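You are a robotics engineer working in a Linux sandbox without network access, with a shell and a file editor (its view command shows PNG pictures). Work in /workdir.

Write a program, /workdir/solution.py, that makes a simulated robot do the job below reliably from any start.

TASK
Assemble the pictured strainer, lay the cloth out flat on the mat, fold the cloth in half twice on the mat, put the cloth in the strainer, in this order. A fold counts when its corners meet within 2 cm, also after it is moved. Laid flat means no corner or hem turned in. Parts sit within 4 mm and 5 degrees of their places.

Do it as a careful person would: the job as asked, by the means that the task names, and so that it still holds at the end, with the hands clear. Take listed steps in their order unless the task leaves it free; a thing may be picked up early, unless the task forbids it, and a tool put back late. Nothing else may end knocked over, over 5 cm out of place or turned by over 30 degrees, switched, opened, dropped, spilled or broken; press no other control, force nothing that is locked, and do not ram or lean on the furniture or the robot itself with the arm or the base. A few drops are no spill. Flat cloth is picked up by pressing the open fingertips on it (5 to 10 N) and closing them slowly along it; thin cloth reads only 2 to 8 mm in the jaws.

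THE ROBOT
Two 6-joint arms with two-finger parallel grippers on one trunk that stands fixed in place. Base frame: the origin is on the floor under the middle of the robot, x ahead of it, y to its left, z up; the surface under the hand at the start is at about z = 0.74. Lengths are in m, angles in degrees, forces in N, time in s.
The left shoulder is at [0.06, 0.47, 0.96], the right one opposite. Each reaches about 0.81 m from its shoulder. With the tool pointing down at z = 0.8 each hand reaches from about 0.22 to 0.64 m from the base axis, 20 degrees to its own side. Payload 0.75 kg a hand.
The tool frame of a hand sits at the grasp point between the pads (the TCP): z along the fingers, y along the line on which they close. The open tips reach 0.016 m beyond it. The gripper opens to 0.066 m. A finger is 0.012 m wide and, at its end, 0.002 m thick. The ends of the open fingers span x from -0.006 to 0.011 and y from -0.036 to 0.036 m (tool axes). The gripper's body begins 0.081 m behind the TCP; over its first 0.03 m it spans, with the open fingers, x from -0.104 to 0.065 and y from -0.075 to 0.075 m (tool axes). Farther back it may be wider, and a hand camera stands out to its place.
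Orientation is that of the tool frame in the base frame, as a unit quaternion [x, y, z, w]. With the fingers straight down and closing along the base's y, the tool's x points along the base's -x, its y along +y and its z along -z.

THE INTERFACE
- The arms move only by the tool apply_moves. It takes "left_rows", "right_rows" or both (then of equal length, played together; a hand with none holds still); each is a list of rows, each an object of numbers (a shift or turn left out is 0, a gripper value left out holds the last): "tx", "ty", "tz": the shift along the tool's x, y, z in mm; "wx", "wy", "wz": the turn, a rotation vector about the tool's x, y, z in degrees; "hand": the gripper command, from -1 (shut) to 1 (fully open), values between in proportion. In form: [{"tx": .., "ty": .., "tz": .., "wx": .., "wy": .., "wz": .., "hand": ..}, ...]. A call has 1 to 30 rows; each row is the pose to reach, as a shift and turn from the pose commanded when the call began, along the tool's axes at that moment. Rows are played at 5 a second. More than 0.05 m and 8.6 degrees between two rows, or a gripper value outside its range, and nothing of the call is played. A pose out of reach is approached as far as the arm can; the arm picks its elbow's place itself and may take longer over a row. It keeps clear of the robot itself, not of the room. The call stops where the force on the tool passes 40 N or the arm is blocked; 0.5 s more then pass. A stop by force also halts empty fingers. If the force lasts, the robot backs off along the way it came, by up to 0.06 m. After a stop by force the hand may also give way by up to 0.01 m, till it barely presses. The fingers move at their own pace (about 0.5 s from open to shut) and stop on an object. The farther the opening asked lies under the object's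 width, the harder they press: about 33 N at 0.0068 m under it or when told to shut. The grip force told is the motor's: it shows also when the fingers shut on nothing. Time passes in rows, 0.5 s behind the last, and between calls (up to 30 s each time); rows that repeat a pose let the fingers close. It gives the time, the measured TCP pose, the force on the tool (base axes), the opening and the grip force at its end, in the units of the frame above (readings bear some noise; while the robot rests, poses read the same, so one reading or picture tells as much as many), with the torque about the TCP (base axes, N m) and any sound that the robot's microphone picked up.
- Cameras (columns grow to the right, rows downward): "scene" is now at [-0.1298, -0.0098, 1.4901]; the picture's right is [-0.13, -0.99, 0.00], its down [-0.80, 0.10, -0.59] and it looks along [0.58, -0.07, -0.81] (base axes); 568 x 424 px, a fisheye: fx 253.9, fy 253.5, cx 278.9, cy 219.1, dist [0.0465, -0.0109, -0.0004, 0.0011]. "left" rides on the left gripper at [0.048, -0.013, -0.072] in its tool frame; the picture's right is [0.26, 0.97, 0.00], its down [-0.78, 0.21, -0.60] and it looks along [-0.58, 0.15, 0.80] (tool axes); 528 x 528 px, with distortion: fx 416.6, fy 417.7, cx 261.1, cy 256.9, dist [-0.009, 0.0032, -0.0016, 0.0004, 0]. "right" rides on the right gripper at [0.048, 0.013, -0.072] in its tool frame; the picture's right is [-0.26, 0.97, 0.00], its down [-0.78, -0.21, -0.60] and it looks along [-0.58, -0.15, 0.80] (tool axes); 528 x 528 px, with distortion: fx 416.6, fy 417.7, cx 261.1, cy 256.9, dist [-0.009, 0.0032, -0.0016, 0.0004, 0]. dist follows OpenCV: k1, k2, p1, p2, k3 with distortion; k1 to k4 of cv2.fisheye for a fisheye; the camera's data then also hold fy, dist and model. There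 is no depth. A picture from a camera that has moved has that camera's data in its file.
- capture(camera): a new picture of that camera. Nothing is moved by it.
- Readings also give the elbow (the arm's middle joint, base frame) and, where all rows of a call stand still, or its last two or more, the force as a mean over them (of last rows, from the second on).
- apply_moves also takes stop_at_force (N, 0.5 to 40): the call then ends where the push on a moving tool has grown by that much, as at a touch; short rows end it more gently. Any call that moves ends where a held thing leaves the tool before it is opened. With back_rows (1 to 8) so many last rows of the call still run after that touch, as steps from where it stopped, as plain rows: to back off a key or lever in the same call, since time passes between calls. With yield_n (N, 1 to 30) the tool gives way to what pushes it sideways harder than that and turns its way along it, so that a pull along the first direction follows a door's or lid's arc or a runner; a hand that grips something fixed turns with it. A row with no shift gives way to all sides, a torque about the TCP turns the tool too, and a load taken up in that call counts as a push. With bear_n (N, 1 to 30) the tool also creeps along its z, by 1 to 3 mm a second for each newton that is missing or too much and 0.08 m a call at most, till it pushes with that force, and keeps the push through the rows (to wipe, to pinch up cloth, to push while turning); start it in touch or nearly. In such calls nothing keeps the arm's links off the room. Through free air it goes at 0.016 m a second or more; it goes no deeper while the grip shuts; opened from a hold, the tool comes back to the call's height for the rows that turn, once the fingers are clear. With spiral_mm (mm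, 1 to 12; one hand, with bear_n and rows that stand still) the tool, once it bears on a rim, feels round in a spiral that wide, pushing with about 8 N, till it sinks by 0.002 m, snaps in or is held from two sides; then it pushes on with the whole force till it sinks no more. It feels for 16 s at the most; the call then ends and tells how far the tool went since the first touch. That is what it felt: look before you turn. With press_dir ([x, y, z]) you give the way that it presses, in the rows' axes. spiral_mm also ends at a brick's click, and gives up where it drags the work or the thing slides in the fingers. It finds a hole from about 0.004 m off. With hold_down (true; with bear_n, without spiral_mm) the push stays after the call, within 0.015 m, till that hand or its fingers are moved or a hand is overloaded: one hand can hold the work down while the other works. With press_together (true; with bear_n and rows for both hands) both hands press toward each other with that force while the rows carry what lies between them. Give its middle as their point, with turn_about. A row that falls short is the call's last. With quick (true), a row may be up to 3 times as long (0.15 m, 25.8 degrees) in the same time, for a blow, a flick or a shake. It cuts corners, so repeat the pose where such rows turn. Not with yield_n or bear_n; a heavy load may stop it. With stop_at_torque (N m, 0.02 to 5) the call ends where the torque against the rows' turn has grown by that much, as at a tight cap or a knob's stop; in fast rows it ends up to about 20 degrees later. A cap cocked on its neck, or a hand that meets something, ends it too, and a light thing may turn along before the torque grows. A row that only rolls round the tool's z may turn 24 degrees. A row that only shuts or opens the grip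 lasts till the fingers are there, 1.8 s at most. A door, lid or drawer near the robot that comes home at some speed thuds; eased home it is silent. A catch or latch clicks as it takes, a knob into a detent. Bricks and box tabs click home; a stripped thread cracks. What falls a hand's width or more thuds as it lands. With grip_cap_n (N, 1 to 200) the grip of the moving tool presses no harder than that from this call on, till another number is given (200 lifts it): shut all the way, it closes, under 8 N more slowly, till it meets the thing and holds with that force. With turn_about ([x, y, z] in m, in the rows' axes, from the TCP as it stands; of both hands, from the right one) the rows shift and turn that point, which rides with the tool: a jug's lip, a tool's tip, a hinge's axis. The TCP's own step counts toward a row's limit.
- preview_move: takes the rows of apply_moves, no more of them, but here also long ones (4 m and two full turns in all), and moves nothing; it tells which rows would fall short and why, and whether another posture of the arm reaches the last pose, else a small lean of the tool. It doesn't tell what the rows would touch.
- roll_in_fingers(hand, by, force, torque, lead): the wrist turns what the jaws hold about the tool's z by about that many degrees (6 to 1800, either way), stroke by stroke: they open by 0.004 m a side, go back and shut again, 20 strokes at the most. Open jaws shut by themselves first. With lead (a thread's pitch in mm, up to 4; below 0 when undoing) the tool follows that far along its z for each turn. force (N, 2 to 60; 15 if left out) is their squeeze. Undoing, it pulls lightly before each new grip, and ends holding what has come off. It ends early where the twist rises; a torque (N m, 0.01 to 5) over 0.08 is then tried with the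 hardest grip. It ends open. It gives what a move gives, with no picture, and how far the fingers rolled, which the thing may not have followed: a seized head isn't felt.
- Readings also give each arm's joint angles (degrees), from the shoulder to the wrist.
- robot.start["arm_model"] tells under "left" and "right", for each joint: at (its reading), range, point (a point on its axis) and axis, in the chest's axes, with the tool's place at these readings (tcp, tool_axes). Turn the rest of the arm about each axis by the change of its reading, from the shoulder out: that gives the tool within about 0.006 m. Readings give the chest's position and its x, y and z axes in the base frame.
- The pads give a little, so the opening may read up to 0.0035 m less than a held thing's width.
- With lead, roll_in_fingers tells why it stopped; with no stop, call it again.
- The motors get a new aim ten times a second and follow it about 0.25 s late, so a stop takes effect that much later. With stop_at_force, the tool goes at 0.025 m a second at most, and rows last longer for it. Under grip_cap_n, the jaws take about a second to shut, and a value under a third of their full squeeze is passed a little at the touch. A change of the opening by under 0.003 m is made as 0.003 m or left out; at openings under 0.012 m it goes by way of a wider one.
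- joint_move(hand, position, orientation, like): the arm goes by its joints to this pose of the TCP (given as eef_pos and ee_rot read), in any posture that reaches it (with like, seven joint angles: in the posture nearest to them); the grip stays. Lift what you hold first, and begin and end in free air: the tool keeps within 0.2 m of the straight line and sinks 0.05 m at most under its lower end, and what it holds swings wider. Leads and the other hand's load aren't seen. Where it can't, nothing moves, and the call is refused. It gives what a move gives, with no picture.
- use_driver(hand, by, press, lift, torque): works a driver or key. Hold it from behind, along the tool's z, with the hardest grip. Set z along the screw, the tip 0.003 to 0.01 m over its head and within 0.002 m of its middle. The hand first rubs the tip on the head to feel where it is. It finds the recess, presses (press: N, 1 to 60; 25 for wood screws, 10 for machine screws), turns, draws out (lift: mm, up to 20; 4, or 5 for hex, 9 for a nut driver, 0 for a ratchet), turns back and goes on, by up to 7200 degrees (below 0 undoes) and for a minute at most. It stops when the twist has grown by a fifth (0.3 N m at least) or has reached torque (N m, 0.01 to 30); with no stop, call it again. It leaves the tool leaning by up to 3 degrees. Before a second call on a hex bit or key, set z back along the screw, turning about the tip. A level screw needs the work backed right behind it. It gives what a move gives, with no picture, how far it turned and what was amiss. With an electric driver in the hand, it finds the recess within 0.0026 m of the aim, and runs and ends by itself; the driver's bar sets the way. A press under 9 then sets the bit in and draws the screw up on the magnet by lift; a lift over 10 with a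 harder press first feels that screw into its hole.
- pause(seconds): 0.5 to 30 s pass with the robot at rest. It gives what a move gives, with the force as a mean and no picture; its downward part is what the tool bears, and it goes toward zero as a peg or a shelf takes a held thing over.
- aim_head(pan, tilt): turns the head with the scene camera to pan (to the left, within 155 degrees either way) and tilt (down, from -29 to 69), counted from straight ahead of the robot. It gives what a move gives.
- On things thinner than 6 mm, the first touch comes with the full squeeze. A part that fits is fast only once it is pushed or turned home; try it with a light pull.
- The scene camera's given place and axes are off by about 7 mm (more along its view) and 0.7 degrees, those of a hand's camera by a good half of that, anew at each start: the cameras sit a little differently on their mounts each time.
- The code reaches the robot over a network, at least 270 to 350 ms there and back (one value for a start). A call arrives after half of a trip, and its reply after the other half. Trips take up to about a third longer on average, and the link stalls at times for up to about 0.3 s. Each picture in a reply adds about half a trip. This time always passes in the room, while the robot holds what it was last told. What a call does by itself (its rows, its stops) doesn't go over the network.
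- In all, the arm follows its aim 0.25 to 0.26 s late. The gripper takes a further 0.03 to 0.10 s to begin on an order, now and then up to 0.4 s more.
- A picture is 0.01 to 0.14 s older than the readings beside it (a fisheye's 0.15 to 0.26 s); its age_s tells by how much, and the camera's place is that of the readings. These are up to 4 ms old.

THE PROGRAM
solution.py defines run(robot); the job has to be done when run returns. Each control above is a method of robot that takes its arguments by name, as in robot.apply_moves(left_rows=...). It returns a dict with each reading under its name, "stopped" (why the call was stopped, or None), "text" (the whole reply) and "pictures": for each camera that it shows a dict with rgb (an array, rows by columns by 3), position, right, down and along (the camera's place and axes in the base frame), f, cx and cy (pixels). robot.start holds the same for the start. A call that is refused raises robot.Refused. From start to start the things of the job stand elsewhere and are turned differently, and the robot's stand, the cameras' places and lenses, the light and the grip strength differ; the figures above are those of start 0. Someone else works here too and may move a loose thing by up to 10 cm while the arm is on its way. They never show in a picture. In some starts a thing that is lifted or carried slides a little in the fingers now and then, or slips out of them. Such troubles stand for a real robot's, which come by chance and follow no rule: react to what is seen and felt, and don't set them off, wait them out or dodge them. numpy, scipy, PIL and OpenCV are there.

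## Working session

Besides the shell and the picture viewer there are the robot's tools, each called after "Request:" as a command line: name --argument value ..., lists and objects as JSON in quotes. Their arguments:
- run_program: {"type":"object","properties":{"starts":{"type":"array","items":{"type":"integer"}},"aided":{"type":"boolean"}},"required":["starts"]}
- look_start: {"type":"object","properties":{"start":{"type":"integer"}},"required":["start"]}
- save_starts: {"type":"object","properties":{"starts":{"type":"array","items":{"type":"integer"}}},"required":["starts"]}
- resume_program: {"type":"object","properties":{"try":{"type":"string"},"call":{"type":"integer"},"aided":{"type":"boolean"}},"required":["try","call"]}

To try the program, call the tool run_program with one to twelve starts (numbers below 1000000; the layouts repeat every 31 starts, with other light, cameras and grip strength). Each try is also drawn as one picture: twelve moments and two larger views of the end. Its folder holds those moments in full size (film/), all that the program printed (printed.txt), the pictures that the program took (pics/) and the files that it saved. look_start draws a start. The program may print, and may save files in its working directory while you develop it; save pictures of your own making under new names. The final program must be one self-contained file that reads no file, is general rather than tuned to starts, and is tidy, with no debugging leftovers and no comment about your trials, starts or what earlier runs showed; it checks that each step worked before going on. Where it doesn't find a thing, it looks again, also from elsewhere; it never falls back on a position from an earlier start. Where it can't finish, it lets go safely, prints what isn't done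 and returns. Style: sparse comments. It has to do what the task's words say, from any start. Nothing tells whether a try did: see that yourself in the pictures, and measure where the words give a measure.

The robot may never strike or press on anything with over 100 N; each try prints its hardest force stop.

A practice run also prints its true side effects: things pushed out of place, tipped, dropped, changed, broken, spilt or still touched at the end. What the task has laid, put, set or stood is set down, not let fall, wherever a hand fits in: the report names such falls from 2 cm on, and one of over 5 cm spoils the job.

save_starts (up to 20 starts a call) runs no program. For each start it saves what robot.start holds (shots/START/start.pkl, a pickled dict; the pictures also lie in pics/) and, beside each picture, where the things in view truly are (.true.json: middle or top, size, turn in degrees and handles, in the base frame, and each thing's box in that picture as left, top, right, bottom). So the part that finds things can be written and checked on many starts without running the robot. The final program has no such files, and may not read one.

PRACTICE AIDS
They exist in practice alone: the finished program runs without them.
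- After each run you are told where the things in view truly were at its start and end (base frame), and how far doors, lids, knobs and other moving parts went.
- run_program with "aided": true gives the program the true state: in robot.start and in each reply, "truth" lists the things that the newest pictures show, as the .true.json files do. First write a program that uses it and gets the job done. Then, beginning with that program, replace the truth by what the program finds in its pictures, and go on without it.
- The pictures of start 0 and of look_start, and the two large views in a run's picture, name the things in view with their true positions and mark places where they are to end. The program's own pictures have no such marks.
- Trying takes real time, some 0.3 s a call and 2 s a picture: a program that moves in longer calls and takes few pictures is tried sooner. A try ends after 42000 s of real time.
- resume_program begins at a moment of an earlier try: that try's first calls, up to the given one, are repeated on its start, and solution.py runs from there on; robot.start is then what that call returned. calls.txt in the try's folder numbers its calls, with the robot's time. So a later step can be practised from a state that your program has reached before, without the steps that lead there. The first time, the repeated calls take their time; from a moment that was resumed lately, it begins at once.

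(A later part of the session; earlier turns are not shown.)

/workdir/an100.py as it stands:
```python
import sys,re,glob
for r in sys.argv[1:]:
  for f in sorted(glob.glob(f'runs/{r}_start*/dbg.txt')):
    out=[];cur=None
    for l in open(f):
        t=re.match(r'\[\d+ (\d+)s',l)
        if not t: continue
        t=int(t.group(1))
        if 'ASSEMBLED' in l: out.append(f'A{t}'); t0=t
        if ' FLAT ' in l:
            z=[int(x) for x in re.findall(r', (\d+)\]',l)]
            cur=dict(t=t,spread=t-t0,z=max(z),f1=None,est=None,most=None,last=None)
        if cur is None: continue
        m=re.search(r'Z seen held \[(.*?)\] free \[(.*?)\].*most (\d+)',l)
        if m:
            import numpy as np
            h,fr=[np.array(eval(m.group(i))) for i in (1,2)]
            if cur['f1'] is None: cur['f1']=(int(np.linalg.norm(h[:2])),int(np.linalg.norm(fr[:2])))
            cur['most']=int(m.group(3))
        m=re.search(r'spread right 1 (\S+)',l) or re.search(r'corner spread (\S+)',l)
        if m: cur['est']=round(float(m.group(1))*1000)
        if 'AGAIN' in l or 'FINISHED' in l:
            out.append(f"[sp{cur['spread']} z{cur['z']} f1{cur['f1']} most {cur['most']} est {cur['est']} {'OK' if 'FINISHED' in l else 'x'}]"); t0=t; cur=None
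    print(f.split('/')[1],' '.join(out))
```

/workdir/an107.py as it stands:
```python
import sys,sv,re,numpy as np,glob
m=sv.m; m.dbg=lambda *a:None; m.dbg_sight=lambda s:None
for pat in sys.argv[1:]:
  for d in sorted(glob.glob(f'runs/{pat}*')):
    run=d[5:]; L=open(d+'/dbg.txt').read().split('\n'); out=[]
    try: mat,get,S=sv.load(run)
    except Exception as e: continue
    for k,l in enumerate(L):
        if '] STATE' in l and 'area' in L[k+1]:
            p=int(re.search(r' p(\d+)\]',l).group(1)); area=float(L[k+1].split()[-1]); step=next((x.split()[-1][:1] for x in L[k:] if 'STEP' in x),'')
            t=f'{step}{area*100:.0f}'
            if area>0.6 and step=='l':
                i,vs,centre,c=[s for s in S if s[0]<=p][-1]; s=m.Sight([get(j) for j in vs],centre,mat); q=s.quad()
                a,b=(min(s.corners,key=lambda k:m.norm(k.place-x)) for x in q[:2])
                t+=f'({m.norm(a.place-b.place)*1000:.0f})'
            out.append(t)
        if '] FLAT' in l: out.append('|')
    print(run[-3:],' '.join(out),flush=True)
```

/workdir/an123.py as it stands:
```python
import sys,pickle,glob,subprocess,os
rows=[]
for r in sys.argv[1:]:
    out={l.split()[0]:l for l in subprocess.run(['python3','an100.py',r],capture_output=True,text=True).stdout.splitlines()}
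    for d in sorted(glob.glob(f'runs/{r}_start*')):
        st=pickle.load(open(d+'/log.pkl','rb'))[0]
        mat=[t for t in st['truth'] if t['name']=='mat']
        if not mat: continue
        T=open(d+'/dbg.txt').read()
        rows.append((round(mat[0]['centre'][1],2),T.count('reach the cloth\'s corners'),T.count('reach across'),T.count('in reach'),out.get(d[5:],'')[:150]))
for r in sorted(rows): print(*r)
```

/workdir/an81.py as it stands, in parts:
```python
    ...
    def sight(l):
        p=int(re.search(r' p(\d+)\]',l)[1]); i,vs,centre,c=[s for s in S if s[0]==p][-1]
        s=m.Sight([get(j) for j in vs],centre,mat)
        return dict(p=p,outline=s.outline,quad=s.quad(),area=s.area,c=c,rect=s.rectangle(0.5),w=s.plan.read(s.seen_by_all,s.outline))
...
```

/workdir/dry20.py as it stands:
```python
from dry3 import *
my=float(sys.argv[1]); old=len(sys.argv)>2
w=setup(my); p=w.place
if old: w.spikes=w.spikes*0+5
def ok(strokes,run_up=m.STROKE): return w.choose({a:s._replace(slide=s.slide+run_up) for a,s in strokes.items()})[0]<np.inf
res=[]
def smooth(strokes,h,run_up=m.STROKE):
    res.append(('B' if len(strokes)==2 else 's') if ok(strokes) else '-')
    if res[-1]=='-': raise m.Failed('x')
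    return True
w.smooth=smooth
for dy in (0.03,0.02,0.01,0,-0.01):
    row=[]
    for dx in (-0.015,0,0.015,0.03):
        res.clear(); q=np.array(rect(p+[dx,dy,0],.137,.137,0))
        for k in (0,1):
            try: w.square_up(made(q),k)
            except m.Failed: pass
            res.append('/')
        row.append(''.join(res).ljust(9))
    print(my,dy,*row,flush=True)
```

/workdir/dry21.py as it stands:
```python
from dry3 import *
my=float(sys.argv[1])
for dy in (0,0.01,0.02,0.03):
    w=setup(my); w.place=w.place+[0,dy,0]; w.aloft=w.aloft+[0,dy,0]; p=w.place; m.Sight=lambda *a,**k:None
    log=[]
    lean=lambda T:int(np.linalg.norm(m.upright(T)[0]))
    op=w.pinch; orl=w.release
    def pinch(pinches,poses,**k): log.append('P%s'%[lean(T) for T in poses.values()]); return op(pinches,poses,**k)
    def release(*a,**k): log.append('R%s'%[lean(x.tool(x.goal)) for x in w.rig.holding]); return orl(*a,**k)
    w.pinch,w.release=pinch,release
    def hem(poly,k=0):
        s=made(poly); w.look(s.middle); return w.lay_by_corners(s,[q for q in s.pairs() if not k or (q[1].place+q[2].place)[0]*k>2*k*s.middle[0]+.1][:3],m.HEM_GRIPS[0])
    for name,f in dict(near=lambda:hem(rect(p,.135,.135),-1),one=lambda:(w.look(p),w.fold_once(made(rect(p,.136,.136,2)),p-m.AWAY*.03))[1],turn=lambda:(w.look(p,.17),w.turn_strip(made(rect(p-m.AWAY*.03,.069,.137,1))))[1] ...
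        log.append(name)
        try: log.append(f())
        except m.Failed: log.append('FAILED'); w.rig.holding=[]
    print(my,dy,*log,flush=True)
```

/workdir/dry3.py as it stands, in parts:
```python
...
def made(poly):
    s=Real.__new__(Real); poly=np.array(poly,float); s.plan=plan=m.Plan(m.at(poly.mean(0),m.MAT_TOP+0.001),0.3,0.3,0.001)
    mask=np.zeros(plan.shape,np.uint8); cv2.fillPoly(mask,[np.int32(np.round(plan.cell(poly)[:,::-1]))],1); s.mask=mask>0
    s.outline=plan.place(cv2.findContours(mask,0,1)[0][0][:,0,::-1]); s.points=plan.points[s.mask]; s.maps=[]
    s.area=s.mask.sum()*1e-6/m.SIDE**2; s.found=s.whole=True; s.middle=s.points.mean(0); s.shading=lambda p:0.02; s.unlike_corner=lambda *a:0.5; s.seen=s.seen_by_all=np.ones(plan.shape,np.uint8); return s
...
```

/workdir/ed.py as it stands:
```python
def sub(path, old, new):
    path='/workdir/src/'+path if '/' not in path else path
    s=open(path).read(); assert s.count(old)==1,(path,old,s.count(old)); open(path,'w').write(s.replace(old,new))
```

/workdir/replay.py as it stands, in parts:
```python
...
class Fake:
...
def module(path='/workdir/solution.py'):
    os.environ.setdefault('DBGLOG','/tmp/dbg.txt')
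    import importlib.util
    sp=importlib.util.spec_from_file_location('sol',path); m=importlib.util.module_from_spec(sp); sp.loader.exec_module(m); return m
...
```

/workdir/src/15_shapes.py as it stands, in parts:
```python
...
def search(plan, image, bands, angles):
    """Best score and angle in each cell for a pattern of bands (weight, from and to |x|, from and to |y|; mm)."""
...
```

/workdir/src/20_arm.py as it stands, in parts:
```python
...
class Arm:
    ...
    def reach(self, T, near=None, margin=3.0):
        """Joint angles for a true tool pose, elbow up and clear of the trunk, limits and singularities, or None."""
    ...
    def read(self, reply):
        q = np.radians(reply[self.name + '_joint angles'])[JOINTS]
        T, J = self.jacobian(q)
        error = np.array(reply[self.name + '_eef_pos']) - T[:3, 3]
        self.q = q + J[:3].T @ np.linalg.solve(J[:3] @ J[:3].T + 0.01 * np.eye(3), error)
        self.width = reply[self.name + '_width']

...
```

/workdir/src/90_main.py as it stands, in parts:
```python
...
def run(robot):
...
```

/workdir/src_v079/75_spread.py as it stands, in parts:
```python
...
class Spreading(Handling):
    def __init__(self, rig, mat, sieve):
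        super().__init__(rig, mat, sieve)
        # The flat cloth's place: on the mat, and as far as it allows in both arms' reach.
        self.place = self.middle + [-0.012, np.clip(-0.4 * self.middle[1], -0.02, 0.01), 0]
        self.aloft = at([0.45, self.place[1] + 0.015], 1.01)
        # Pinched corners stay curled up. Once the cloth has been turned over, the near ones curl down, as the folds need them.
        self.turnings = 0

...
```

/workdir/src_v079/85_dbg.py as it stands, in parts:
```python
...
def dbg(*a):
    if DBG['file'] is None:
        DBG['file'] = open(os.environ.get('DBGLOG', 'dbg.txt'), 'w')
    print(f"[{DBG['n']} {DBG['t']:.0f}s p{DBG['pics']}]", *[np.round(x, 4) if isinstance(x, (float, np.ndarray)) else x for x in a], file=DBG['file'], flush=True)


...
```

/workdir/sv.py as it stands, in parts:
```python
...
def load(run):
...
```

```bash
cd /workdir && sed -i "s/mat=\[t for t in st\['truth'\] if t\['name'\]=='mat'\]/mat=[t for t in st['truth'] if 'dish' in t['name']]/; s/round(mat\[0\]\['centre'\]\[1\],2)/round(mat[0]['centre'][1]+.325,2)/" an123.py && python3 an123.py 076 077 078 079 | sed 's/_start/_/'
```

```text
-0.05 0 0 0 077_279 A331 [sp318 z3 f1(2, 2) most 19 est 16 OK]
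-0.05 0 0 0 077_282 A374 [sp462 z9 f1(12, 26) most 277 est None x]
-0.05 0 0 0 077_284 A360 [sp739 z12 f1(4, 2) most 10 est 8 OK]
-0.05 0 0 0 077_285 A377 [sp263 z10 f1(7, 3) most 280 est None x] [sp245 z10 f1(0, 3) most 5 est 7 OK]
-0.05 0 0 0 077_287 A312 [sp236 z11 f1(7, 4) most 9 est None x]
-0.05 0 0 0 078_313 A330 [sp252 z11 f1(0, 2) most 10 est 7 OK]
-0.05 0 0 0 078_315 A396 [sp702 z12 f1(25, 14) most 286 est None x]
-0.05 0 0 0 079_17 A357 [sp363 z10 f1(1, 5) most 15 est 14 OK]
-0.05 0 0 0 079_20 A449 [sp233 z10 f1(3, 7) most 16 est 13 OK]
-0.05 0 0 0 079_316 A311 [sp269 z12 f1(5, 7) most 11 est 12 OK]
0.0 0 0 0 077_288 A342 [sp274 z10 f1(3, 2) most 11 est None x] [sp323 z11 f1(4, 3) most 12 est 7 OK]
0.05 0 0 0 076_261 
0.05 0 0 0 078_290 A373 [sp398 z10 f1(1, 3) most 15 est 17 OK]
0.05 0 0 0 078_291 A307 [sp276 z12 f1(7, 6) most 274 est None x]
0.05 0 0 0 078_293 A322 [sp255 z11 f1(5, 3) most 15 est 16 OK]
0.05 0 0 0 078_314 A336 [sp318 z12 f1(5, 3) most 16 est 9 OK]
0.05 0 0 0 079_343 A370 [sp785 z12 f1(6, 4) most 31 est None x]
0.05 1 0 0 079_16 A375 [sp349 z13 f1(2, 5) most 21 est None x] [sp247 z13 f1(1, 3) most 15 est 8 OK]
0.1 1 0 0 078_311 A439
0.1 3 0 0 079_18 A318 [sp310 z5 f1(5, 5) most 33 est None x]
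0.1 6 0 0 077_280 A316
0.1 6 2 0 079_342 A327 [sp286 z15 f1(9, 13) most 23 est 19 x]
```

```bash
cd /workdir && grep -n "'FLAT'\|def dbg_cloth" -A6 src/85_dbg.py | head -14; grep -i -m3 "mat" runs/079_start19/dbg.txt | cut -c1-200
```

```text
169:def dbg_cloth(tag, work, pairs=None):
170-    if not truth('cloth'):
171-        return
172-    c = true_corners(work.mat)
173-    DBG['corners'] = c
174-    if pairs is None:
175-        return show(tag, work.mat)
[5 6s p1] mat 0.8954 [0.45  0.095 0.744] 0.0
[283 508s p58] on mat -0.0162
[296 537s p60] STEP draw_on_mat
```

```bash
cd /workdir && cat > an123.py <<'EOF'
import sys,pickle,glob,subprocess,os,re
rows=[]
for r in sys.argv[1:]:
    out={l.split()[0]:l for l in subprocess.run(['python3','an100.py',r],capture_output=True,text=True).stdout.splitlines()}
    seq=subprocess.run(['python3','an107.py',r],capture_output=True,text=True).stdout.splitlines()
    for d,s in zip(sorted(glob.glob(f'runs/{r}_start*')),seq):
        T=open(d+'/dbg.txt').read()
        my=round(float(re.search(r'\] mat \S+ \[ *\S+ +(\S+)',T)[1])/.05)*.05
        rows.append((round(my,2),T.count('reach the cloth\'s corners'),T.count('reach across'),T.count('in reach'),out.get(d[5:],'')[:150],s[3:] if my>0.07 else ''))
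for r in sorted(rows): print(*r)
EOF
python3 an123.py 073 074 075 077 078 079 | sed 's/_start/_/' | awk '$1>-0.01' | cut -c1-230
```

```text
Traceback (most recent call last):
  File "/workdir/an123.py", line 8, in <module>
    my=round(float(re.search(r'\] mat \S+ \[ *\S+ +(\S+)',T)[1])/.05)*.05
                   ~~~~~~~~~~~~~~~~~~~~~~~~~~~~~~~~~~~~~~~~~^^^
TypeError: 'NoneType' object is not subscriptable
```

```bash
cd /workdir && sed -i "s/^        my=round/        if '] mat ' not in T: continue\n        my=round/" an123.py; python3 an123.py 070 071 072 073 074 075 077 078 079 | sed 's/_start/_/' | awk '$1>0.01' | cut -c1-230
```

```text
0.05 0 0 0 070_219 A326 [sp545 z12 f1(5, 2) most 45 est None OK] 
0.05 0 0 0 070_221 A320 [sp489 z12 f1(24, 10) most 22 est None OK] 
0.05 0 0 0 070_231 A354 [sp1063 z15 f1(22, 27) most 292 est None x] 
0.05 0 0 0 072_228 A400 [sp274 z2 f1(7, 4) most 278 est None x] [sp447 z10 f1(2, 1) most 23 est None OK] 
0.05 0 0 0 072_229 A365 [sp262 z11 f1(8, 10) most 16 est None OK] 
0.05 0 0 0 072_230 A392 [sp942 z9 f1(4, 29) most 29 est None OK] 
0.05 0 0 0 073_250 A365 [sp238 z9 f1(4, 4) most 15 est 11 OK] 
0.05 0 0 0 073_252 A342 
0.05 0 0 0 073_262 A348 [sp352 z7 f1(3, 3) most 23 est 29 x] 
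0.05 0 0 0 074_259 A297 [sp249 z12 f1(5, 2) most 14 est 12 OK] 
0.05 0 0 0 074_260  
0.05 0 0 0 074_261 A784 [sp422 z11 f1(18, 13) most 283 est None x] [sp240 z11 f1(22, 14) most 290 est None x] [sp401 z10 f1(18, 31) most 291 est None x] 
0.05 0 0 0 077_283 A345 [sp280 z9 f1(5, 1) most 10 est 8 OK] 
0.05 0 0 0 078_290 A373 [sp398 z10 f1(1, 3) most 15 est 17 OK] 
0.05 0 0 0 078_291 A307 [sp276 z12 f1(7, 6) most 274 est None x] 
0.05 0 0 0 078_292 A340 [sp533 z11 f1(29, 24) most 273 est None x] 
0.05 0 0 0 078_293 A322 [sp255 z11 f1(5, 3) most 15 est 16 OK] 
0.05 0 0 0 078_314 A336 [sp318 z12 f1(5, 3) most 16 est 9 OK] 
0.05 0 0 0 079_322 A390 [sp248 z12 f1(5, 3) most 11 est 12 OK] 
0.05 0 0 0 079_323 A530 [sp616 z5 f1(5, 2) most 11 est 15 OK] 
0.05 0 0 0 079_343 A370 [sp785 z12 f1(6, 4) most 31 est None x] 
0.05 0 0 1 077_281 A326 [sp263 z10 f1(4, 3) most 20 est None x] 
0.05 1 0 0 078_312 A339 [sp414 z8 f1(2, 5) most 68 est None x] 
0.05 1 0 0 079_16 A375 [sp349 z13 f1(2, 5) most 21 est None x] [sp247 z13 f1(1, 3) most 15 est 8 OK] 
0.1 1 0 0 073_249 A310 [sp223 z13 f1(4, 10) most 8 est 14 OK]  o33 l98(274) s104 |
0.1 1 0 0 078_311 A439  o33 o26 o38 o31 o37 o50 o50 l100(264) s102
0.1 3 0 0 079_18 A318 [sp310 z5 f1(5, 5) most 33 est None x]  o24 l87(277) l94(273) s104 | o19 o18 o24 l85(279) l93(279) s105 |
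0.1 3 0 0 079_19 A305 [sp339 z17 f1(2, 10) most 13 est 7 OK]  o32 l89(273) s104 |
0.1 6 0 0 077_280 A316  o33 l60(0) l84(220) l83(250) l80(221) l90(247) l88(218) l92(254) l87(220) o84 o42 l72(266) l90(253) l102(275) l89(266) s106 l95(273) s106 l93(277) 97
0.1 6 2 0 079_342 A327 [sp286 z15 f1(9, 13) most 23 est 19 x]  o33 l90(275) s106 | o28 o24 o40 l98(275) l94(265) s105 l96(263) s103 |
```

```bash
cd /workdir && sed -i "s/for dy in (0.03,0.02,0.01,0,-0.01):/for dy in ((0.06,0.05,0.04,0.03,0.025) if my>.07 else (0.02,0.01,0,-0.01,-0.02)):/" dry20.py; (python3 dry20.py 0.1 > /tmp/a1.txt & DBGLOG=/tmp/dbg2.txt python3 dry20.py 0.05 > /tmp/a2.txt; wait; cat /tmp/a1.txt; echo; cat /tmp/a2.txt); python3 - <<'EOF'
import glob,re,numpy as np,ast,collections
R=collections.defaultdict(list)
for d in glob.glob('/workdir/runs/07*_start*'):
    T=open(d+'/dbg.txt').read()
    if '] mat ' not in T: continue
    my=round(round(float(re.search(r'\] mat \S+ \[ *\S+ +(\S+)',T)[1])/.05)*.05,2)
    for x in re.findall(r'FLAT open \S+ top \S+ (\[\[.*?\]\])',T): R[my].append(np.mean(ast.literal_eval(x),0)[:2])
for my in sorted(R): print(my,len(R[my]),np.mean(R[my],0).round(),np.std(R[my],0).round())
EOF
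```

```text
0.1 0.06 B/B/      B/B/      B/B/      -sB/B/   
0.1 0.05 B/B/      B/B/      B/B/      B/B/     
0.1 0.04 -sB/B/    B/B/      B/B/      --/B/    
0.1 0.03 -sB/B/    B/B/      B/B/      B/B/     
0.1 0.025 -sB/B/    -sB/B/    --/B/     --/B/    

0.05 0.02 B/B/      B/B/      B/B/      B/B/     
0.05 0.01 B/B/      B/B/      B/B/      B/B/     
0.05 0 B/B/      --/B/     B/B/      --/B/    
0.05 -0.01 B/B/      B/B/      --/B/     B/B/     
0.05 -0.02 B/B/      B/B/      --/B/     --/B/    
-0.05 32 [437.  10.] [7. 6.]
0.0 10 [441.  -1.] [7. 8.]
0.05 29 [436. -20.] [6. 4.]
0.1 6 [436. -23.] [5. 8.]
```

```bash
cd /workdir && python3 - <<'EOF'
from ed import sub
sub('75_spread.py','''        # The flat cloth's place: on the mat, and as far as it allows in both arms' reach.
        self.place = self.middle + [-0.012, np.clip(-0.4 * self.middle[1], -0.02, 0.01), 0]''','''        # The flat cloth's place on the mat: both arms reach its corners there, the right one past the strainer.
        self.place = self.middle + [-0.012, np.interp(self.middle[1], [-0.05, 0.05, 0.1], [0.01, -0.008, 0.02]), 0]''')
EOF
python3 build.py src/90_main.py; (DBGLOG=/tmp/dbg1.txt python3 dry8.py 0.1 corner tri near far one turn outof sq0 sq1 onmat > /tmp/a1.txt 2>&1 & DBGLOG=/tmp/dbg2.txt python3 dry8.py 0.05 corner tri near far one turn outof sq0 sq1 onmat > /tmp/a2.txt 2>&1; wait; cat /tmp/a1.txt /tmp/a2.txt | cut -c1-130); sed -i 's/for dy in (0,0.01,0.02,0.03)/for dy in (0,)/' dry21.py; python3 dry21.py 0.1
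```

```text
0.1 corner True rows 322 cpu 2.5 {'jump': 0.284, 'gap': 0.067}
0.1 tri True rows 109 cpu 4.6 {'jump': 0.164, 'gap': 0.014}
0.1 far FAILED no two corners of the cloth are in reach rows 16 cpu 1.3 {'jump': 0.159, 'gap': 0.025}
0.1 near True rows 94 cpu 5.8 {'jump': 0.153, 'gap': 0.025}
0.1 sq0 True rows 71 cpu 2.6 {'jump': 0.178, 'gap': 0.025}
0.1 sq1 True rows 63 cpu 3.6 {'jump': 0.159, 'gap': 0.016}
0.1 onmat_0 True rows 50 cpu 2.9 {'jump': 0.183, 'gap': 0.016}
0.1 onmat_1 True rows 52 cpu 2.5 {'jump': 0.159, 'gap': 0.011}
0.1 onmat_2 FAILED the hands do not reach across the cloth rows 14 cpu 6.6 {'jump': 0.153, 'gap': 0.013}
0.1 onmat_3 True rows 41 cpu 3.9 {'jump': 0.239, 'gap': 0.02}
0.1 one True rows 94 cpu 2.1 {'jump': 0.21, 'gap': 0.021}
0.1 turn True rows 71 cpu 7.8 {'jump': 0.217, 'gap': 0.011}
0.1 turn_2 True rows 65 cpu 8.4 {'jump': 0.246, 'gap': 0.011}
0.1 turn_3 True rows 65 cpu 9.9 {'jump': 0.182, 'gap': 0.011}
0.1 turn_b True rows 43 cpu 3.4 {'jump': 0.153, 'gap': 0.01}
0.1 outof_0 False rows 127 cpu 0.8 {'jump': 0.208, 'gap': 0.03}
0.1 outof_1 False rows 128 cpu 0.8 {'jump': 0.208, 'gap': 0.168}
0.1 outof_2 False rows 129 cpu 0.7 {'jump': 0.171, 'gap': 0.177}
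0.05 corner False rows 215 cpu 1.7 {'jump': 0.317, 'gap': 0.095}
0.05 tri True rows 106 cpu 4.8 {'jump': 0.178, 'gap': 0.014}
0.05 far True rows 124 cpu 2.5 {'jump': 0.156, 'gap': 0.013}
0.05 near True rows 117 cpu 3.8 {'jump': 0.124, 'gap': 0.018}
0.05 sq0 True rows 67 cpu 2.9 {'jump': 0.151, 'gap': 0.02}
0.05 sq1 True rows 56 cpu 3.6 {'jump': 0.163, 'gap': 0.02}
0.05 onmat_0 True rows 46 cpu 3.2 {'jump': 0.176, 'gap': 0.013}
0.05 onmat_1 True rows 52 cpu 3.0 {'jump': 0.146, 'gap': 0.011}
0.05 onmat_2 True rows 51 cpu 2.3 {'jump': 0.266, 'gap': 0.017}
0.05 onmat_3 True rows 51 cpu 4.3 {'jump': 0.133, 'gap': 0.003}
0.05 one True rows 97 cpu 2.2 {'jump': 0.167, 'gap': 0.014}
0.05 turn True rows 72 cpu 6.6 {'jump': 0.15, 'gap': 0.012}
0.05 turn_2 True rows 67 cpu 6.2 {'jump': 0.167, 'gap': 0.011}
0.05 turn_3 True rows 68 cpu 7.0 {'jump': 0.216, 'gap': 0.012}
0.05 turn_b True rows 44 cpu 3.3 {'jump': 0.224, 'gap': 0.012}
0.05 outof_0 True rows 110 cpu 1.7 {'jump': 0.202, 'gap': 0.029}
0.05 outof_1 True rows 98 cpu 1.7 {'jump': 0.204, 'gap': 0.291}
0.05 outof_2 True rows 99 cpu 1.6 {'jump': 0.207, 'gap': 0.291}
0.1 0 near P[0, 0] R[0, 27] True one P[0, 12] R[20, 24] True turn True
```

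```bash
cd /workdir && python3 - <<'EOF'
from ed import sub
sub('75_spread.py','[0.01, -0.008, 0.02]','[0.01, -0.008, 0.018]')
EOF
python3 build.py src/90_main.py && cp solution.py /tmp/dev.py && python3 build.py src/90_main.py final && python3 lint.py | grep -v "unused local" | head; wc solution.py; grep -n -i "dbg\|truth\|pickle\|open(\|print(\|\bP\[\|P\.get" solution.py; head -20 solution.py; grep -n "#" solution.py | grep -v -- "-----" | awk -F: '$1<1200' | cut -c1-190; awk 'length>160' solution.py | wc -l
cat > cmp.py <<'EOF'
import sys,replay,numpy as np,pickle
class F(replay.Fake):
    def __getattr__(s,name):
        c=replay.Fake.__getattr__(s,name)
        def call(**k):
            s.made.append((name,repr(k))); return c(**k)
        return call
f=F(sys.argv[2]); f.made=[]
try: replay.module(sys.argv[1]).run(f)
except replay.End as e: print(e)
pickle.dump(f.made,open(sys.argv[3],'wb'))
print(len(f.made),len(f.calls),'first diff to log',next((i for i,(a,b) in enumerate(zip(f.made,f.calls)) if a[1]!=repr(b[1])),None))
EOF
(timeout 500 python3 cmp.py /tmp/dev.py runs/079_start17 /tmp/m1.pkl & timeout 500 python3 cmp.py /workdir/solution.py runs/079_start17 /tmp/m2.pkl; wait); cmp /tmp/m1.pkl /tmp/m2.pkl; python3 -c "
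import pickle;a,b=[pickle.load(open(f'/tmp/m{i}.pkl','rb')) for i in (1,2)];print(a==b)"
```

```text
longest line 169 lines 2840
  2840  18757 149661 solution.py
57:    return np.array([p[0], p[1], z], float)
249:        P, side, tangents = P[on], (side * np.where(a, -1, 1)[:, None])[on], self.tangents[on] @ T[:3, :3].T
740:MAT = Shape([[(-175, -175, -4), (175, 175, 0)]], woodiness, lambda p: np.abs(p[:, :2]).min(1) < 155, spacing=10)
741:MAT_OFF_SIEVE = Shape(MAT.boxes * 1000, woodiness, lambda p: (np.abs(p[:, :2]).min(1) < 155) & (p[:, 1] < 140), spacing=10)
883:    return (np.abs(p[:, :2]).min(1) < 100) & ((np.abs(p[:, 0]) > 100) | (np.abs(wrap(p[:, 0], 75)) > 13))
898:SIEVE = Shape(frame(108, 101, 0, 36), woodiness, lambda p: (np.abs(p[:, :2]).max(1) > 107) & ((p[:, 2] > 1) | off_notches(p)))
899:SIEVE_RIM = Shape(frame(108, 101, 35.5, 36), lit_wood, lambda p: (p[:, 2] > 35.9) & (np.abs(p[:, :2]).max(1) < 102))
1606:        near = self.points[norm(self.points[:, :2] - p[:2]) < radius]
1610:        return norm(self.outline[:, :2] - p[:2]).min()
1617:        near = (norm(self.plan.points[..., :2] - p[:2]) < 0.022) & (cv2.erode(np.uint8(self.mask), disc(1)) > 0)
1901:            routes[arm] = [p, p + back * 0.02 + UP * 0.035, at(p + back * 0.06, max(SAFE_HEIGHT, p[2] + 0.06))][0 if sweep.any() else 1:]
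2032:            if any(p[2] > self.ground(p) + 0.034 for p in points.values()):
2034:                high = {arm: max(p[2], self.ground(p) + 0.07) for arm, p in points.items()}
2279:        leading = sorted(sorted(quad, key=lambda p: (middle - p) @ (self.place - middle))[:2], key=lambda p: -p[1])
2838:        print(f'Stopped because {trouble}. Not done: {", ".join(STEPS[len(done):])}.')
"""Assemble the strainer, lay the cloth flat, fold it twice and put it in the strainer."""
import collections
import contextlib
import functools
import itertools

import cv2
import numpy as np
from scipy.ndimage import map_coordinates, maximum_filter1d, uniform_filter1d
from scipy.spatial.transform import Rotation

TABLE = 0.74
MAT_TOP = TABLE + 0.004
UP = np.array([0.0, 0.0, 1.0])


class Failed(Exception):
    """A step that could not be completed."""


363:# The soft joints: spring rates, sag per N m of gravity torque and half the friction band.
367:# Spread of the unknown errors: the arm's base pose, the joints' zeros and the camera's mount.
744:# Point looked at (from the mat's middle, y toward the arm), yaw from the arm's bearing, lean, sideways lean, distance.
894:# Each part's origin is in the middle of its underside. Rails and notches run along y.
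1054:# A part that is held up is rubbed to and fro: x and y in mm, heading in degrees.
1
replay ends at call 294
295 578 first diff to log 39
replay ends at call 294
295 578 first diff to log 39
True
```

```bash
cd /workdir && python3 - <<'EOF'
import pickle,re,numpy as np
a=pickle.load(open('/tmp/m2.pkl','rb')); calls=pickle.load(open('runs/079_start17/log.pkl','rb'))[1]
num=lambda s:np.array([float(x) for x in re.findall(r'(?<![a-z0-9])-?\d+\.?\d*(?:e-?\d+)?',s)])
n=0
for i,(x,c) in enumerate(zip(a,calls)):
    u,v=num(x[1]),num(repr(c[1]))
    d=np.abs(u-v).max(initial=0) if len(u)==len(v) else 'len'
    if d=='len' or d>0.3:
        print(i,d); n+=1
        if n>4: break
EOF
grep -E "ASSEMBLED" runs/079_start17/dbg.txt; awk 'length>160{print NR": "$0}' solution.py
```

```text
243 0.4599453604578798
257 0.7128472927971838
259 0.4943294566759407
265 0.8878320280180363
266 0.564194967810663
[220 357s p56] ASSEMBLED
2315:             if loose is None and pairs and sight.area > 0.33 and abs(sight.middle[1]) < 0.25 and pair_tries < np.interp(sight.area, [0.69, 0.7, 0.95, 1], [2, 8, 8, 16]):
```

```bash
cd /workdir && python3 - <<'EOF'
from ed import sub
sub('75_spread.py','''            if loose is None and pairs and sight.area > 0.33 and abs(sight.middle[1]) < 0.25 and pair_tries < np.interp(sight.area, [0.69, 0.7, 0.95, 1], [2, 8, 8, 16]):''','''            patience = np.interp(sight.area, [0.69, 0.7, 0.95, 1], [2, 8, 8, 16])
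            if loose is None and pairs and sight.area > 0.33 and abs(sight.middle[1]) < 0.25 and pair_tries < patience:''')
EOF
python3 build.py src/90_main.py final && python3 lint.py | grep -v "unused local"; timeout 500 python3 cmp.py /workdir/solution.py runs/079_start17 /tmp/m2.pkl; cp -r src src_v080; cp solution.py final_v080.py; df -h /workdir | tail -1; free -g | head -2
```

```text
longest line 159 lines 2841
replay ends at call 294
295 578 first diff to log 39
/dev/vda        252G   11G   71G  14% /
               total        used        free      shared  buff/cache   available
Mem:               3           0           3           0           0           3
```

Request:
run_program --starts '[404,421,21,22,23,24,25,26,27,28,29,30]'

```text
start 404: the program ran to its end; ended at 2195 s after 1051 calls; force stops 0; side effects: none; picture: runs/080_start404/film.png
truly, at the start (base frame, m): bearer rail middle [0.558, -0.252, 0.757], turned -96.0 degrees; bearer rail middle [0.716, -0.315, 0.757], turned -87.0 degrees; bearer rail middle [0.633, -0.25, 0.757], turned -81.0 degrees; strainer middle [0.381, 0.395, 0.758], turned -84.0 degrees; cloth middle [0.584, 0.402, 0.755], its own corners [[0.677, 0.468, 0.742], [0.644, 0.372, 0.741], [0.53, 0.336, 0.741], [0.572, 0.469, 0.774]], 31% lying open; mat top [0.453, 0.1, 0.744], turned 90.0 degrees; strain sieve top [0.381, 0.395, 0.751], turned -84.0 degrees
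truly, at the end (base frame, m): bearer rail middle [0.323, -0.225, 0.791], turned -90.0 degrees; bearer rail middle [0.472, -0.225, 0.791], turned -90.0 degrees; bearer rail middle [0.398, -0.224, 0.791], turned -90.0 degrees; strainer middle [0.398, -0.225, 0.809], turned -90.0 degrees; cloth middle [0.39, -0.228, 0.806], its own corners [[0.32, -0.283, 0.809], [0.322, -0.29, 0.809], [0.317, -0.291, 0.803], [0.324, -0.281, 0.819]], 27% lying open; mat top [0.453, 0.1, 0.744], turned 90.0 degrees; strain sieve top [0.398, -0.225, 0.802], turned -90.0 degrees; stoneware dish middle [0.398, -0.225, 0.765], turned -90.0 degrees

start 421: the program ran to its end; ended at 1395 s after 765 calls; force stops 0; side effects: none; picture: runs/080_start421/film.png
truly, at the start (base frame, m): bearer rail middle [0.559, -0.224, 0.757], turned -87.0 degrees; bearer rail middle [0.603, -0.22, 0.757], turned -90.0 degrees; bearer rail middle [0.66, -0.133, 0.757], turned 86.0 degrees; strainer middle [0.379, 0.404, 0.758], turned -89.0 degrees; cloth middle [0.594, 0.332, 0.759], its own corners [[0.666, 0.404, 0.741], [0.632, 0.299, 0.741], [0.544, 0.287, 0.76], [0.584, 0.415, 0.757]], 24% lying open; mat top [0.453, 0.1, 0.744], turned 90.0 degrees; strain sieve top [0.379, 0.404, 0.751], turned -89.0 degrees; leaflet middle [0.817, 0.189, 0.873], turned -91.0 degrees
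truly, at the end (base frame, m): bearer rail middle [0.323, -0.225, 0.791], turned -90.0 degrees; bearer rail middle [0.398, -0.226, 0.791], turned -90.0 degrees; bearer rail middle [0.473, -0.225, 0.791], turned 90.0 degrees; strainer middle [0.397, -0.225, 0.809], turned -90.0 degrees; cloth middle [0.395, -0.214, 0.806], its own corners [[0.326, -0.269, 0.813], [0.329, -0.279, 0.807], [0.319, -0.269, 0.809], [0.323, -0.271, 0.807]], 27% lying open; mat top [0.453, 0.1, 0.744], turned 90.0 degrees; strain sieve top [0.397, -0.225, 0.802], turned -90.0 degrees; stoneware dish middle [0.398, -0.225, 0.765], turned -90.0 degrees

start 21: the program ran to its end; ended at 1201 s after 601 calls; force stops 0; side effects: none; picture: runs/080_start21/film.png
truly, at the start (base frame, m): bearer rail middle [0.555, -0.365, 0.757], turned -84.0 degrees; bearer rail middle [0.607, -0.384, 0.757], turned -91.0 degrees; bearer rail middle [0.662, -0.29, 0.757], turned 91.0 degrees; strainer middle [0.371, 0.245, 0.758], turned -91.0 degrees; cloth middle [0.586, 0.212, 0.759], its own corners [[0.655, 0.298, 0.741], [0.634, 0.196, 0.741], [0.533, 0.14, 0.741], [0.583, 0.282, 0.79]], 28% lying open; mat top [0.453, -0.05, 0.744], turned 90.0 degrees; strain sieve top [0.371, 0.245, 0.751], turned -91.0 degrees; stoneware dish middle [0.398, -0.375, 0.765], turned -90.0 degrees
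truly, at the end (base frame, m): bearer rail middle [0.323, -0.374, 0.791], turned -90.0 degrees; bearer rail middle [0.398, -0.374, 0.791], turned -90.0 degrees; bearer rail middle [0.472, -0.375, 0.791], turned 90.0 degrees; strainer middle [0.398, -0.375, 0.809], turned -90.0 degrees; cloth middle [0.399, -0.379, 0.81], its own corners [[0.326, -0.428, 0.803], [0.326, -0.425, 0.809], [0.32, -0.429, 0.813], [0.322, -0.427, 0.816]], 24% lying open; mat top [0.453, -0.05, 0.744], turned 90.0 degrees; strain sieve top [0.398, -0.375, 0.802], turned -90.0 degrees; stoneware dish middle [0.398, -0.375, 0.765], turned -90.0 degrees

start 22: the program ran to its end; ended at 2211 s after 1107 calls; force stops 0; side effects: none; picture: runs/080_start22/film.png
truly, at the start (base frame, m): bearer rail middle [0.553, -0.233, 0.757], turned -91.0 degrees; bearer rail middle [0.596, -0.234, 0.757], turned -94.0 degrees; bearer rail middle [0.679, -0.315, 0.757], turned 106.0 degrees; strainer middle [0.38, 0.393, 0.758], turned -92.0 degrees; cloth middle [0.606, 0.435, 0.758], its own corners [[0.643, 0.517, 0.743], [0.637, 0.416, 0.741], [0.599, 0.384, 0.781], [0.594, 0.502, 0.742]], 21% lying open; mat top [0.453, 0.1, 0.744], turned 90.0 degrees; strain sieve top [0.38, 0.393, 0.751], turned -92.0 degrees
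truly, at the end (base frame, m): bearer rail middle [0.323, -0.225, 0.791], turned -90.0 degrees; bearer rail middle [0.399, -0.225, 0.791], turned -90.0 degrees; bearer rail middle [0.473, -0.226, 0.791], turned 90.0 degrees; strainer middle [0.398, -0.225, 0.809], turned -90.0 degrees; cloth middle [0.385, -0.219, 0.809], its own corners [[0.307, -0.265, 0.816], [0.316, -0.26, 0.803], [0.309, -0.27, 0.805], [0.321, -0.257, 0.808]], 25% lying open; mat top [0.453, 0.1, 0.744], turned 90.0 degrees; strain sieve top [0.398, -0.225, 0.802], turned -90.0 degrees; stoneware dish middle [0.398, -0.225, 0.765], turned -90.0 degrees

start 23: the program ran to its end; ended at 2617 s after 1354 calls; force stops 0; side effects: none; picture: runs/080_start23/film.png
truly, at the start (base frame, m): bearer rail middle [0.561, -0.29, 0.757], turned -92.0 degrees; bearer rail middle [0.61, -0.291, 0.757], turned -88.0 degrees; bearer rail middle [0.672, -0.298, 0.757], turned -98.0 degrees; strainer middle [0.385, 0.351, 0.758], turned -88.0 degrees; cloth middle [0.591, 0.32, 0.76], its own corners [[0.653, 0.405, 0.741], [0.637, 0.297, 0.741], [0.534, 0.226, 0.744], [0.591, 0.381, 0.745]], 24% lying open; mat top [0.453, 0.05, 0.744], turned 90.0 degrees; strain sieve top [0.385, 0.351, 0.751], turned -88.0 degrees
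truly, at the end (base frame, m): bearer rail middle [0.323, -0.275, 0.791], turned -90.0 degrees; bearer rail middle [0.398, -0.275, 0.791], turned -90.0 degrees; bearer rail middle [0.472, -0.276, 0.791], turned -90.0 degrees; strainer middle [0.398, -0.275, 0.809], turned -90.0 degrees; cloth middle [0.394, -0.275, 0.809], its own corners [[0.312, -0.317, 0.805], [0.318, -0.32, 0.813], [0.314, -0.312, 0.803], [0.313, -0.311, 0.805]], 26% lying open; mat top [0.453, 0.05, 0.744], turned 90.0 degrees; strain sieve top [0.398, -0.275, 0.802], turned -90.0 degrees; stoneware dish middle [0.398, -0.275, 0.765], turned -90.0 degrees

start 24: the program ran to its end; ended at 2116 s after 1054 calls; force stops 0; side effects: none; picture: runs/080_start24/film.png
truly, at the start (base frame, m): bearer rail middle [0.556, -0.27, 0.757], turned -87.0 degrees; bearer rail middle [0.603, -0.27, 0.757], turned -90.0 degrees; bearer rail middle [0.685, -0.335, 0.757], turned 101.0 degrees; strainer middle [0.364, 0.403, 0.758], turned -90.0 degrees; cloth middle [0.575, 0.31, 0.756], its own corners [[0.649, 0.397, 0.741], [0.626, 0.301, 0.741], [0.57, 0.243, 0.741], [0.473, 0.347, 0.769]], 36% lying open; mat top [0.453, 0.05, 0.744], turned 90.0 degrees; strain sieve top [0.364, 0.403, 0.751], turned -90.0 degrees; stoneware dish middle [0.398, -0.275, 0.765], turned -90.0 degrees
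truly, at the end (base frame, m): bearer rail middle [0.323, -0.275, 0.791], turned -90.0 degrees; bearer rail middle [0.398, -0.275, 0.791], turned -90.0 degrees; bearer rail middle [0.472, -0.276, 0.791], turned 90.0 degrees; strainer middle [0.398, -0.274, 0.809], turned -90.0 degrees; cloth middle [0.392, -0.279, 0.81], its own corners [[0.315, -0.331, 0.808], [0.32, -0.319, 0.819], [0.321, -0.334, 0.803], [0.32, -0.332, 0.807]], 24% lying open; mat top [0.453, 0.05, 0.744], turned 90.0 degrees; strain sieve top [0.398, -0.274, 0.802], turned -90.0 degrees; stoneware dish middle [0.398, -0.275, 0.765], turned -90.0 degrees

start 25: the program ran to its end; ended at 1066 s after 562 calls; force stops 0; side effects: none; picture: runs/080_start25/film.png
truly, at the start (base frame, m): bearer rail middle [0.56, -0.406, 0.757], turned -91.0 degrees; bearer rail middle [0.603, -0.37, 0.757], turned -90.0 degrees; bearer rail middle [0.67, -0.412, 0.757], turned 94.0 degrees; strainer middle [0.371, 0.28, 0.758], turned -86.0 degrees; cloth middle [0.617, 0.266, 0.76], its own corners [[0.664, 0.353, 0.741], [0.642, 0.255, 0.741], [0.595, 0.194, 0.767], [0.619, 0.348, 0.747]], 24% lying open; mat top [0.453, -0.05, 0.744], turned 90.0 degrees; strain sieve top [0.371, 0.28, 0.751], turned -86.0 degrees
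truly, at the end (base frame, m): bearer rail middle [0.324, -0.375, 0.791], turned -90.0 degrees; bearer rail middle [0.399, -0.375, 0.791], turned -90.0 degrees; bearer rail middle [0.474, -0.376, 0.791], turned 90.0 degrees; strainer middle [0.398, -0.375, 0.809], turned -90.0 degrees; cloth middle [0.392, -0.376, 0.806], its own corners [[0.324, -0.432, 0.814], [0.321, -0.437, 0.807], [0.321, -0.437, 0.804], [0.326, -0.442, 0.803]], 26% lying open; mat top [0.453, -0.05, 0.744], turned 90.0 degrees; strain sieve top [0.398, -0.375, 0.802], turned -90.0 degrees; stoneware dish middle [0.398, -0.375, 0.765], turned -90.0 degrees

start 26: the program ran to its end; ended at 980 s after 534 calls; force stops 0; side effects: none; picture: runs/080_start26/film.png
truly, at the start (base frame, m): bearer rail middle [0.552, -0.362, 0.757], turned -86.0 degrees; bearer rail middle [0.605, -0.366, 0.757], turned -91.0 degrees; bearer rail middle [0.655, -0.305, 0.757], turned 94.0 degrees; strainer middle [0.38, 0.368, 0.758], turned -87.0 degrees; cloth middle [0.612, 0.222, 0.761], its own corners [[0.676, 0.299, 0.741], [0.647, 0.202, 0.741], [0.567, 0.17, 0.755], [0.619, 0.278, 0.756]], 22% lying open; mat top [0.453, -0.05, 0.744], turned 90.0 degrees; strain sieve top [0.38, 0.368, 0.751], turned -87.0 degrees; stoneware dish middle [0.398, -0.375, 0.765], turned -90.0 degrees; leaflet middle [0.803, -0.122, 0.873], turned -94.0 degrees
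truly, at the end (base frame, m): bearer rail middle [0.323, -0.374, 0.791], turned -90.0 degrees; bearer rail middle [0.398, -0.374, 0.791], turned -90.0 degrees; bearer rail middle [0.473, -0.375, 0.791], turned 90.0 degrees; strainer middle [0.398, -0.375, 0.809], turned -90.0 degrees; cloth middle [0.395, -0.379, 0.809], its own corners [[0.315, -0.426, 0.807], [0.322, -0.429, 0.819], [0.319, -0.429, 0.804], [0.321, -0.428, 0.805]], 26% lying open; mat top [0.453, -0.05, 0.744], turned 90.0 degrees; strain sieve top [0.398, -0.375, 0.802], turned -90.0 degrees; stoneware dish middle [0.398, -0.375, 0.765], turned -90.0 degrees

start 27: the program ran to its end; ended at 1198 s after 640 calls; force stops 0; side effects: none; picture: runs/080_start27/film.png
truly, at the start (base frame, m): bearer rail middle [0.55, -0.28, 0.757], turned -89.0 degrees; bearer rail middle [0.606, -0.329, 0.757], turned 95.0 degrees; bearer rail middle [0.667, -0.291, 0.757], turned -82.0 degrees; strainer middle [0.382, 0.353, 0.758], turned -94.0 degrees; cloth middle [0.593, 0.378, 0.759], its own corners [[0.673, 0.455, 0.741], [0.668, 0.344, 0.741], [0.542, 0.318, 0.741], [0.583, 0.445, 0.779]], 25% lying open; mat top [0.453, 0.05, 0.744], turned 90.0 degrees; strain sieve top [0.382, 0.353, 0.751], turned -94.0 degrees; stoneware dish middle [0.398, -0.275, 0.765], turned -90.0 degrees
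truly, at the end (base frame, m): bearer rail middle [0.323, -0.274, 0.791], turned -90.0 degrees; bearer rail middle [0.398, -0.275, 0.791], turned 90.0 degrees; bearer rail middle [0.473, -0.274, 0.791], turned -90.0 degrees; strainer middle [0.397, -0.273, 0.809], turned -90.0 degrees; cloth middle [0.394, -0.268, 0.808], its own corners [[0.323, -0.324, 0.812], [0.323, -0.322, 0.813], [0.32, -0.321, 0.806], [0.322, -0.322, 0.811]], 25% lying open; mat top [0.453, 0.05, 0.744], turned 90.0 degrees; strain sieve top [0.397, -0.273, 0.802], turned -90.0 degrees; stoneware dish middle [0.398, -0.275, 0.765], turned -90.0 degrees

start 28: the program ran to its end; ended at 2626 s after 1590 calls; force stops 0; side effects: none; picture: runs/080_start28/film.png
truly, at the start (base frame, m): bearer rail middle [0.568, -0.297, 0.757], turned -90.0 degrees; bearer rail middle [0.612, -0.292, 0.757], turned -86.0 degrees; bearer rail middle [0.67, -0.245, 0.757], turned -91.0 degrees; strainer middle [0.367, 0.369, 0.758], turned -9.0 degrees; cloth middle [0.602, 0.299, 0.76], its own corners [[0.668, 0.375, 0.741], [0.656, 0.271, 0.741], [0.551, 0.241, 0.742], [0.586, 0.377, 0.764]], 22% lying open; mat top [0.453, 0.05, 0.744], turned 90.0 degrees; strain sieve top [0.367, 0.369, 0.751], turned -9.0 degrees
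truly, at the end (base frame, m): bearer rail middle [0.324, -0.276, 0.791], turned -90.0 degrees; bearer rail middle [0.398, -0.276, 0.791], turned -90.0 degrees; bearer rail middle [0.473, -0.275, 0.791], turned -90.0 degrees; strainer middle [0.384, 0.002, 0.762], turned -1.0 degrees; cloth middle [0.602, 0.299, 0.76], its own corners [[0.668, 0.375, 0.741], [0.656, 0.271, 0.741], [0.551, 0.241, 0.742], [0.586, 0.377, 0.764]], 22% lying open; mat top [0.453, 0.05, 0.744], turned 90.0 degrees; strain sieve top [0.384, 0.002, 0.755], turned -1.0 degrees; stoneware dish middle [0.398, -0.275, 0.765], turned -90.0 degrees
Stopped because the sieve could not be set on the rails. Not done: assemble the strainer, lay the cloth flat, fold the cloth twice, put the cloth in the strainer.

start 29: the program ran to its end; ended at 451 s after 277 calls; force stops 0; side effects: none; picture: runs/080_start29/film.png
truly, at the start (base frame, m): bearer rail middle [0.55, -0.269, 0.757], turned -90.0 degrees; bearer rail middle [0.595, -0.277, 0.757], turned -89.0 degrees; bearer rail middle [0.655, -0.243, 0.757], turned -100.0 degrees; strainer middle [0.391, 0.41, 0.758], turned -92.0 degrees; cloth middle [0.588, 0.347, 0.76], its own corners [[0.636, 0.436, 0.741], [0.618, 0.337, 0.741], [0.571, 0.253, 0.754], [0.588, 0.42, 0.744]], 24% lying open; mat top [0.453, 0.05, 0.744], turned 90.0 degrees; strain sieve top [0.391, 0.41, 0.751], turned -92.0 degrees; stoneware dish middle [0.398, -0.275, 0.765], turned -90.0 degrees
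truly, at the end (base frame, m): bearer rail middle [0.322, -0.274, 0.791], turned -90.0 degrees; bearer rail middle [0.397, -0.274, 0.791], turned -90.0 degrees; bearer rail middle [0.472, -0.275, 0.791], turned -90.0 degrees; strainer middle [0.396, -0.273, 0.818], turned -90.0 degrees; cloth middle [0.588, 0.347, 0.76], its own corners [[0.636, 0.436, 0.741], [0.618, 0.337, 0.741], [0.571, 0.253, 0.754], [0.588, 0.42, 0.744]], 24% lying open; mat top [0.453, 0.05, 0.744], turned 90.0 degrees; strain sieve top [0.396, -0.272, 0.811], turned -90.0 degrees; stoneware dish middle [0.398, -0.275, 0.765], turned -90.0 degrees
Stopped because the sieve could not be set on the rails. Not done: assemble the strainer, lay the cloth flat, fold the cloth twice, put the cloth in the strainer.

start 30: the program ran to its end; ended at 967 s after 525 calls; force stops 0; side effects: none; picture: runs/080_start30/film.png
truly, at the start (base frame, m): bearer rail middle [0.553, -0.272, 0.757], turned -93.0 degrees; bearer rail middle [0.61, -0.284, 0.757], turned -94.0 degrees; bearer rail middle [0.668, -0.301, 0.757], turned 87.0 degrees; strainer middle [0.378, 0.362, 0.758], turned -83.0 degrees; cloth middle [0.612, 0.33, 0.757], its own corners [[0.659, 0.427, 0.741], [0.638, 0.324, 0.741], [0.603, 0.215, 0.75], [0.606, 0.409, 0.754]], 27% lying open; mat top [0.453, 0.05, 0.744], turned 90.0 degrees; strain sieve top [0.378, 0.362, 0.751], turned -83.0 degrees
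truly, at the end (base frame, m): bearer rail middle [0.323, -0.274, 0.791], turned -90.0 degrees; bearer rail middle [0.398, -0.275, 0.791], turned -90.0 degrees; bearer rail middle [0.473, -0.274, 0.791], turned 90.0 degrees; strainer middle [0.399, -0.274, 0.809], turned -90.0 degrees; cloth middle [0.391, -0.27, 0.806], its own corners [[0.315, -0.326, 0.805], [0.331, -0.333, 0.804], [0.325, -0.329, 0.81], [0.316, -0.33, 0.804]], 27% lying open; mat top [0.453, 0.05, 0.744], turned 90.0 degrees; strain sieve top [0.399, -0.274, 0.802], turned -90.0 degrees; stoneware dish middle [0.398, -0.275, 0.765], turned -90.0 degrees
```

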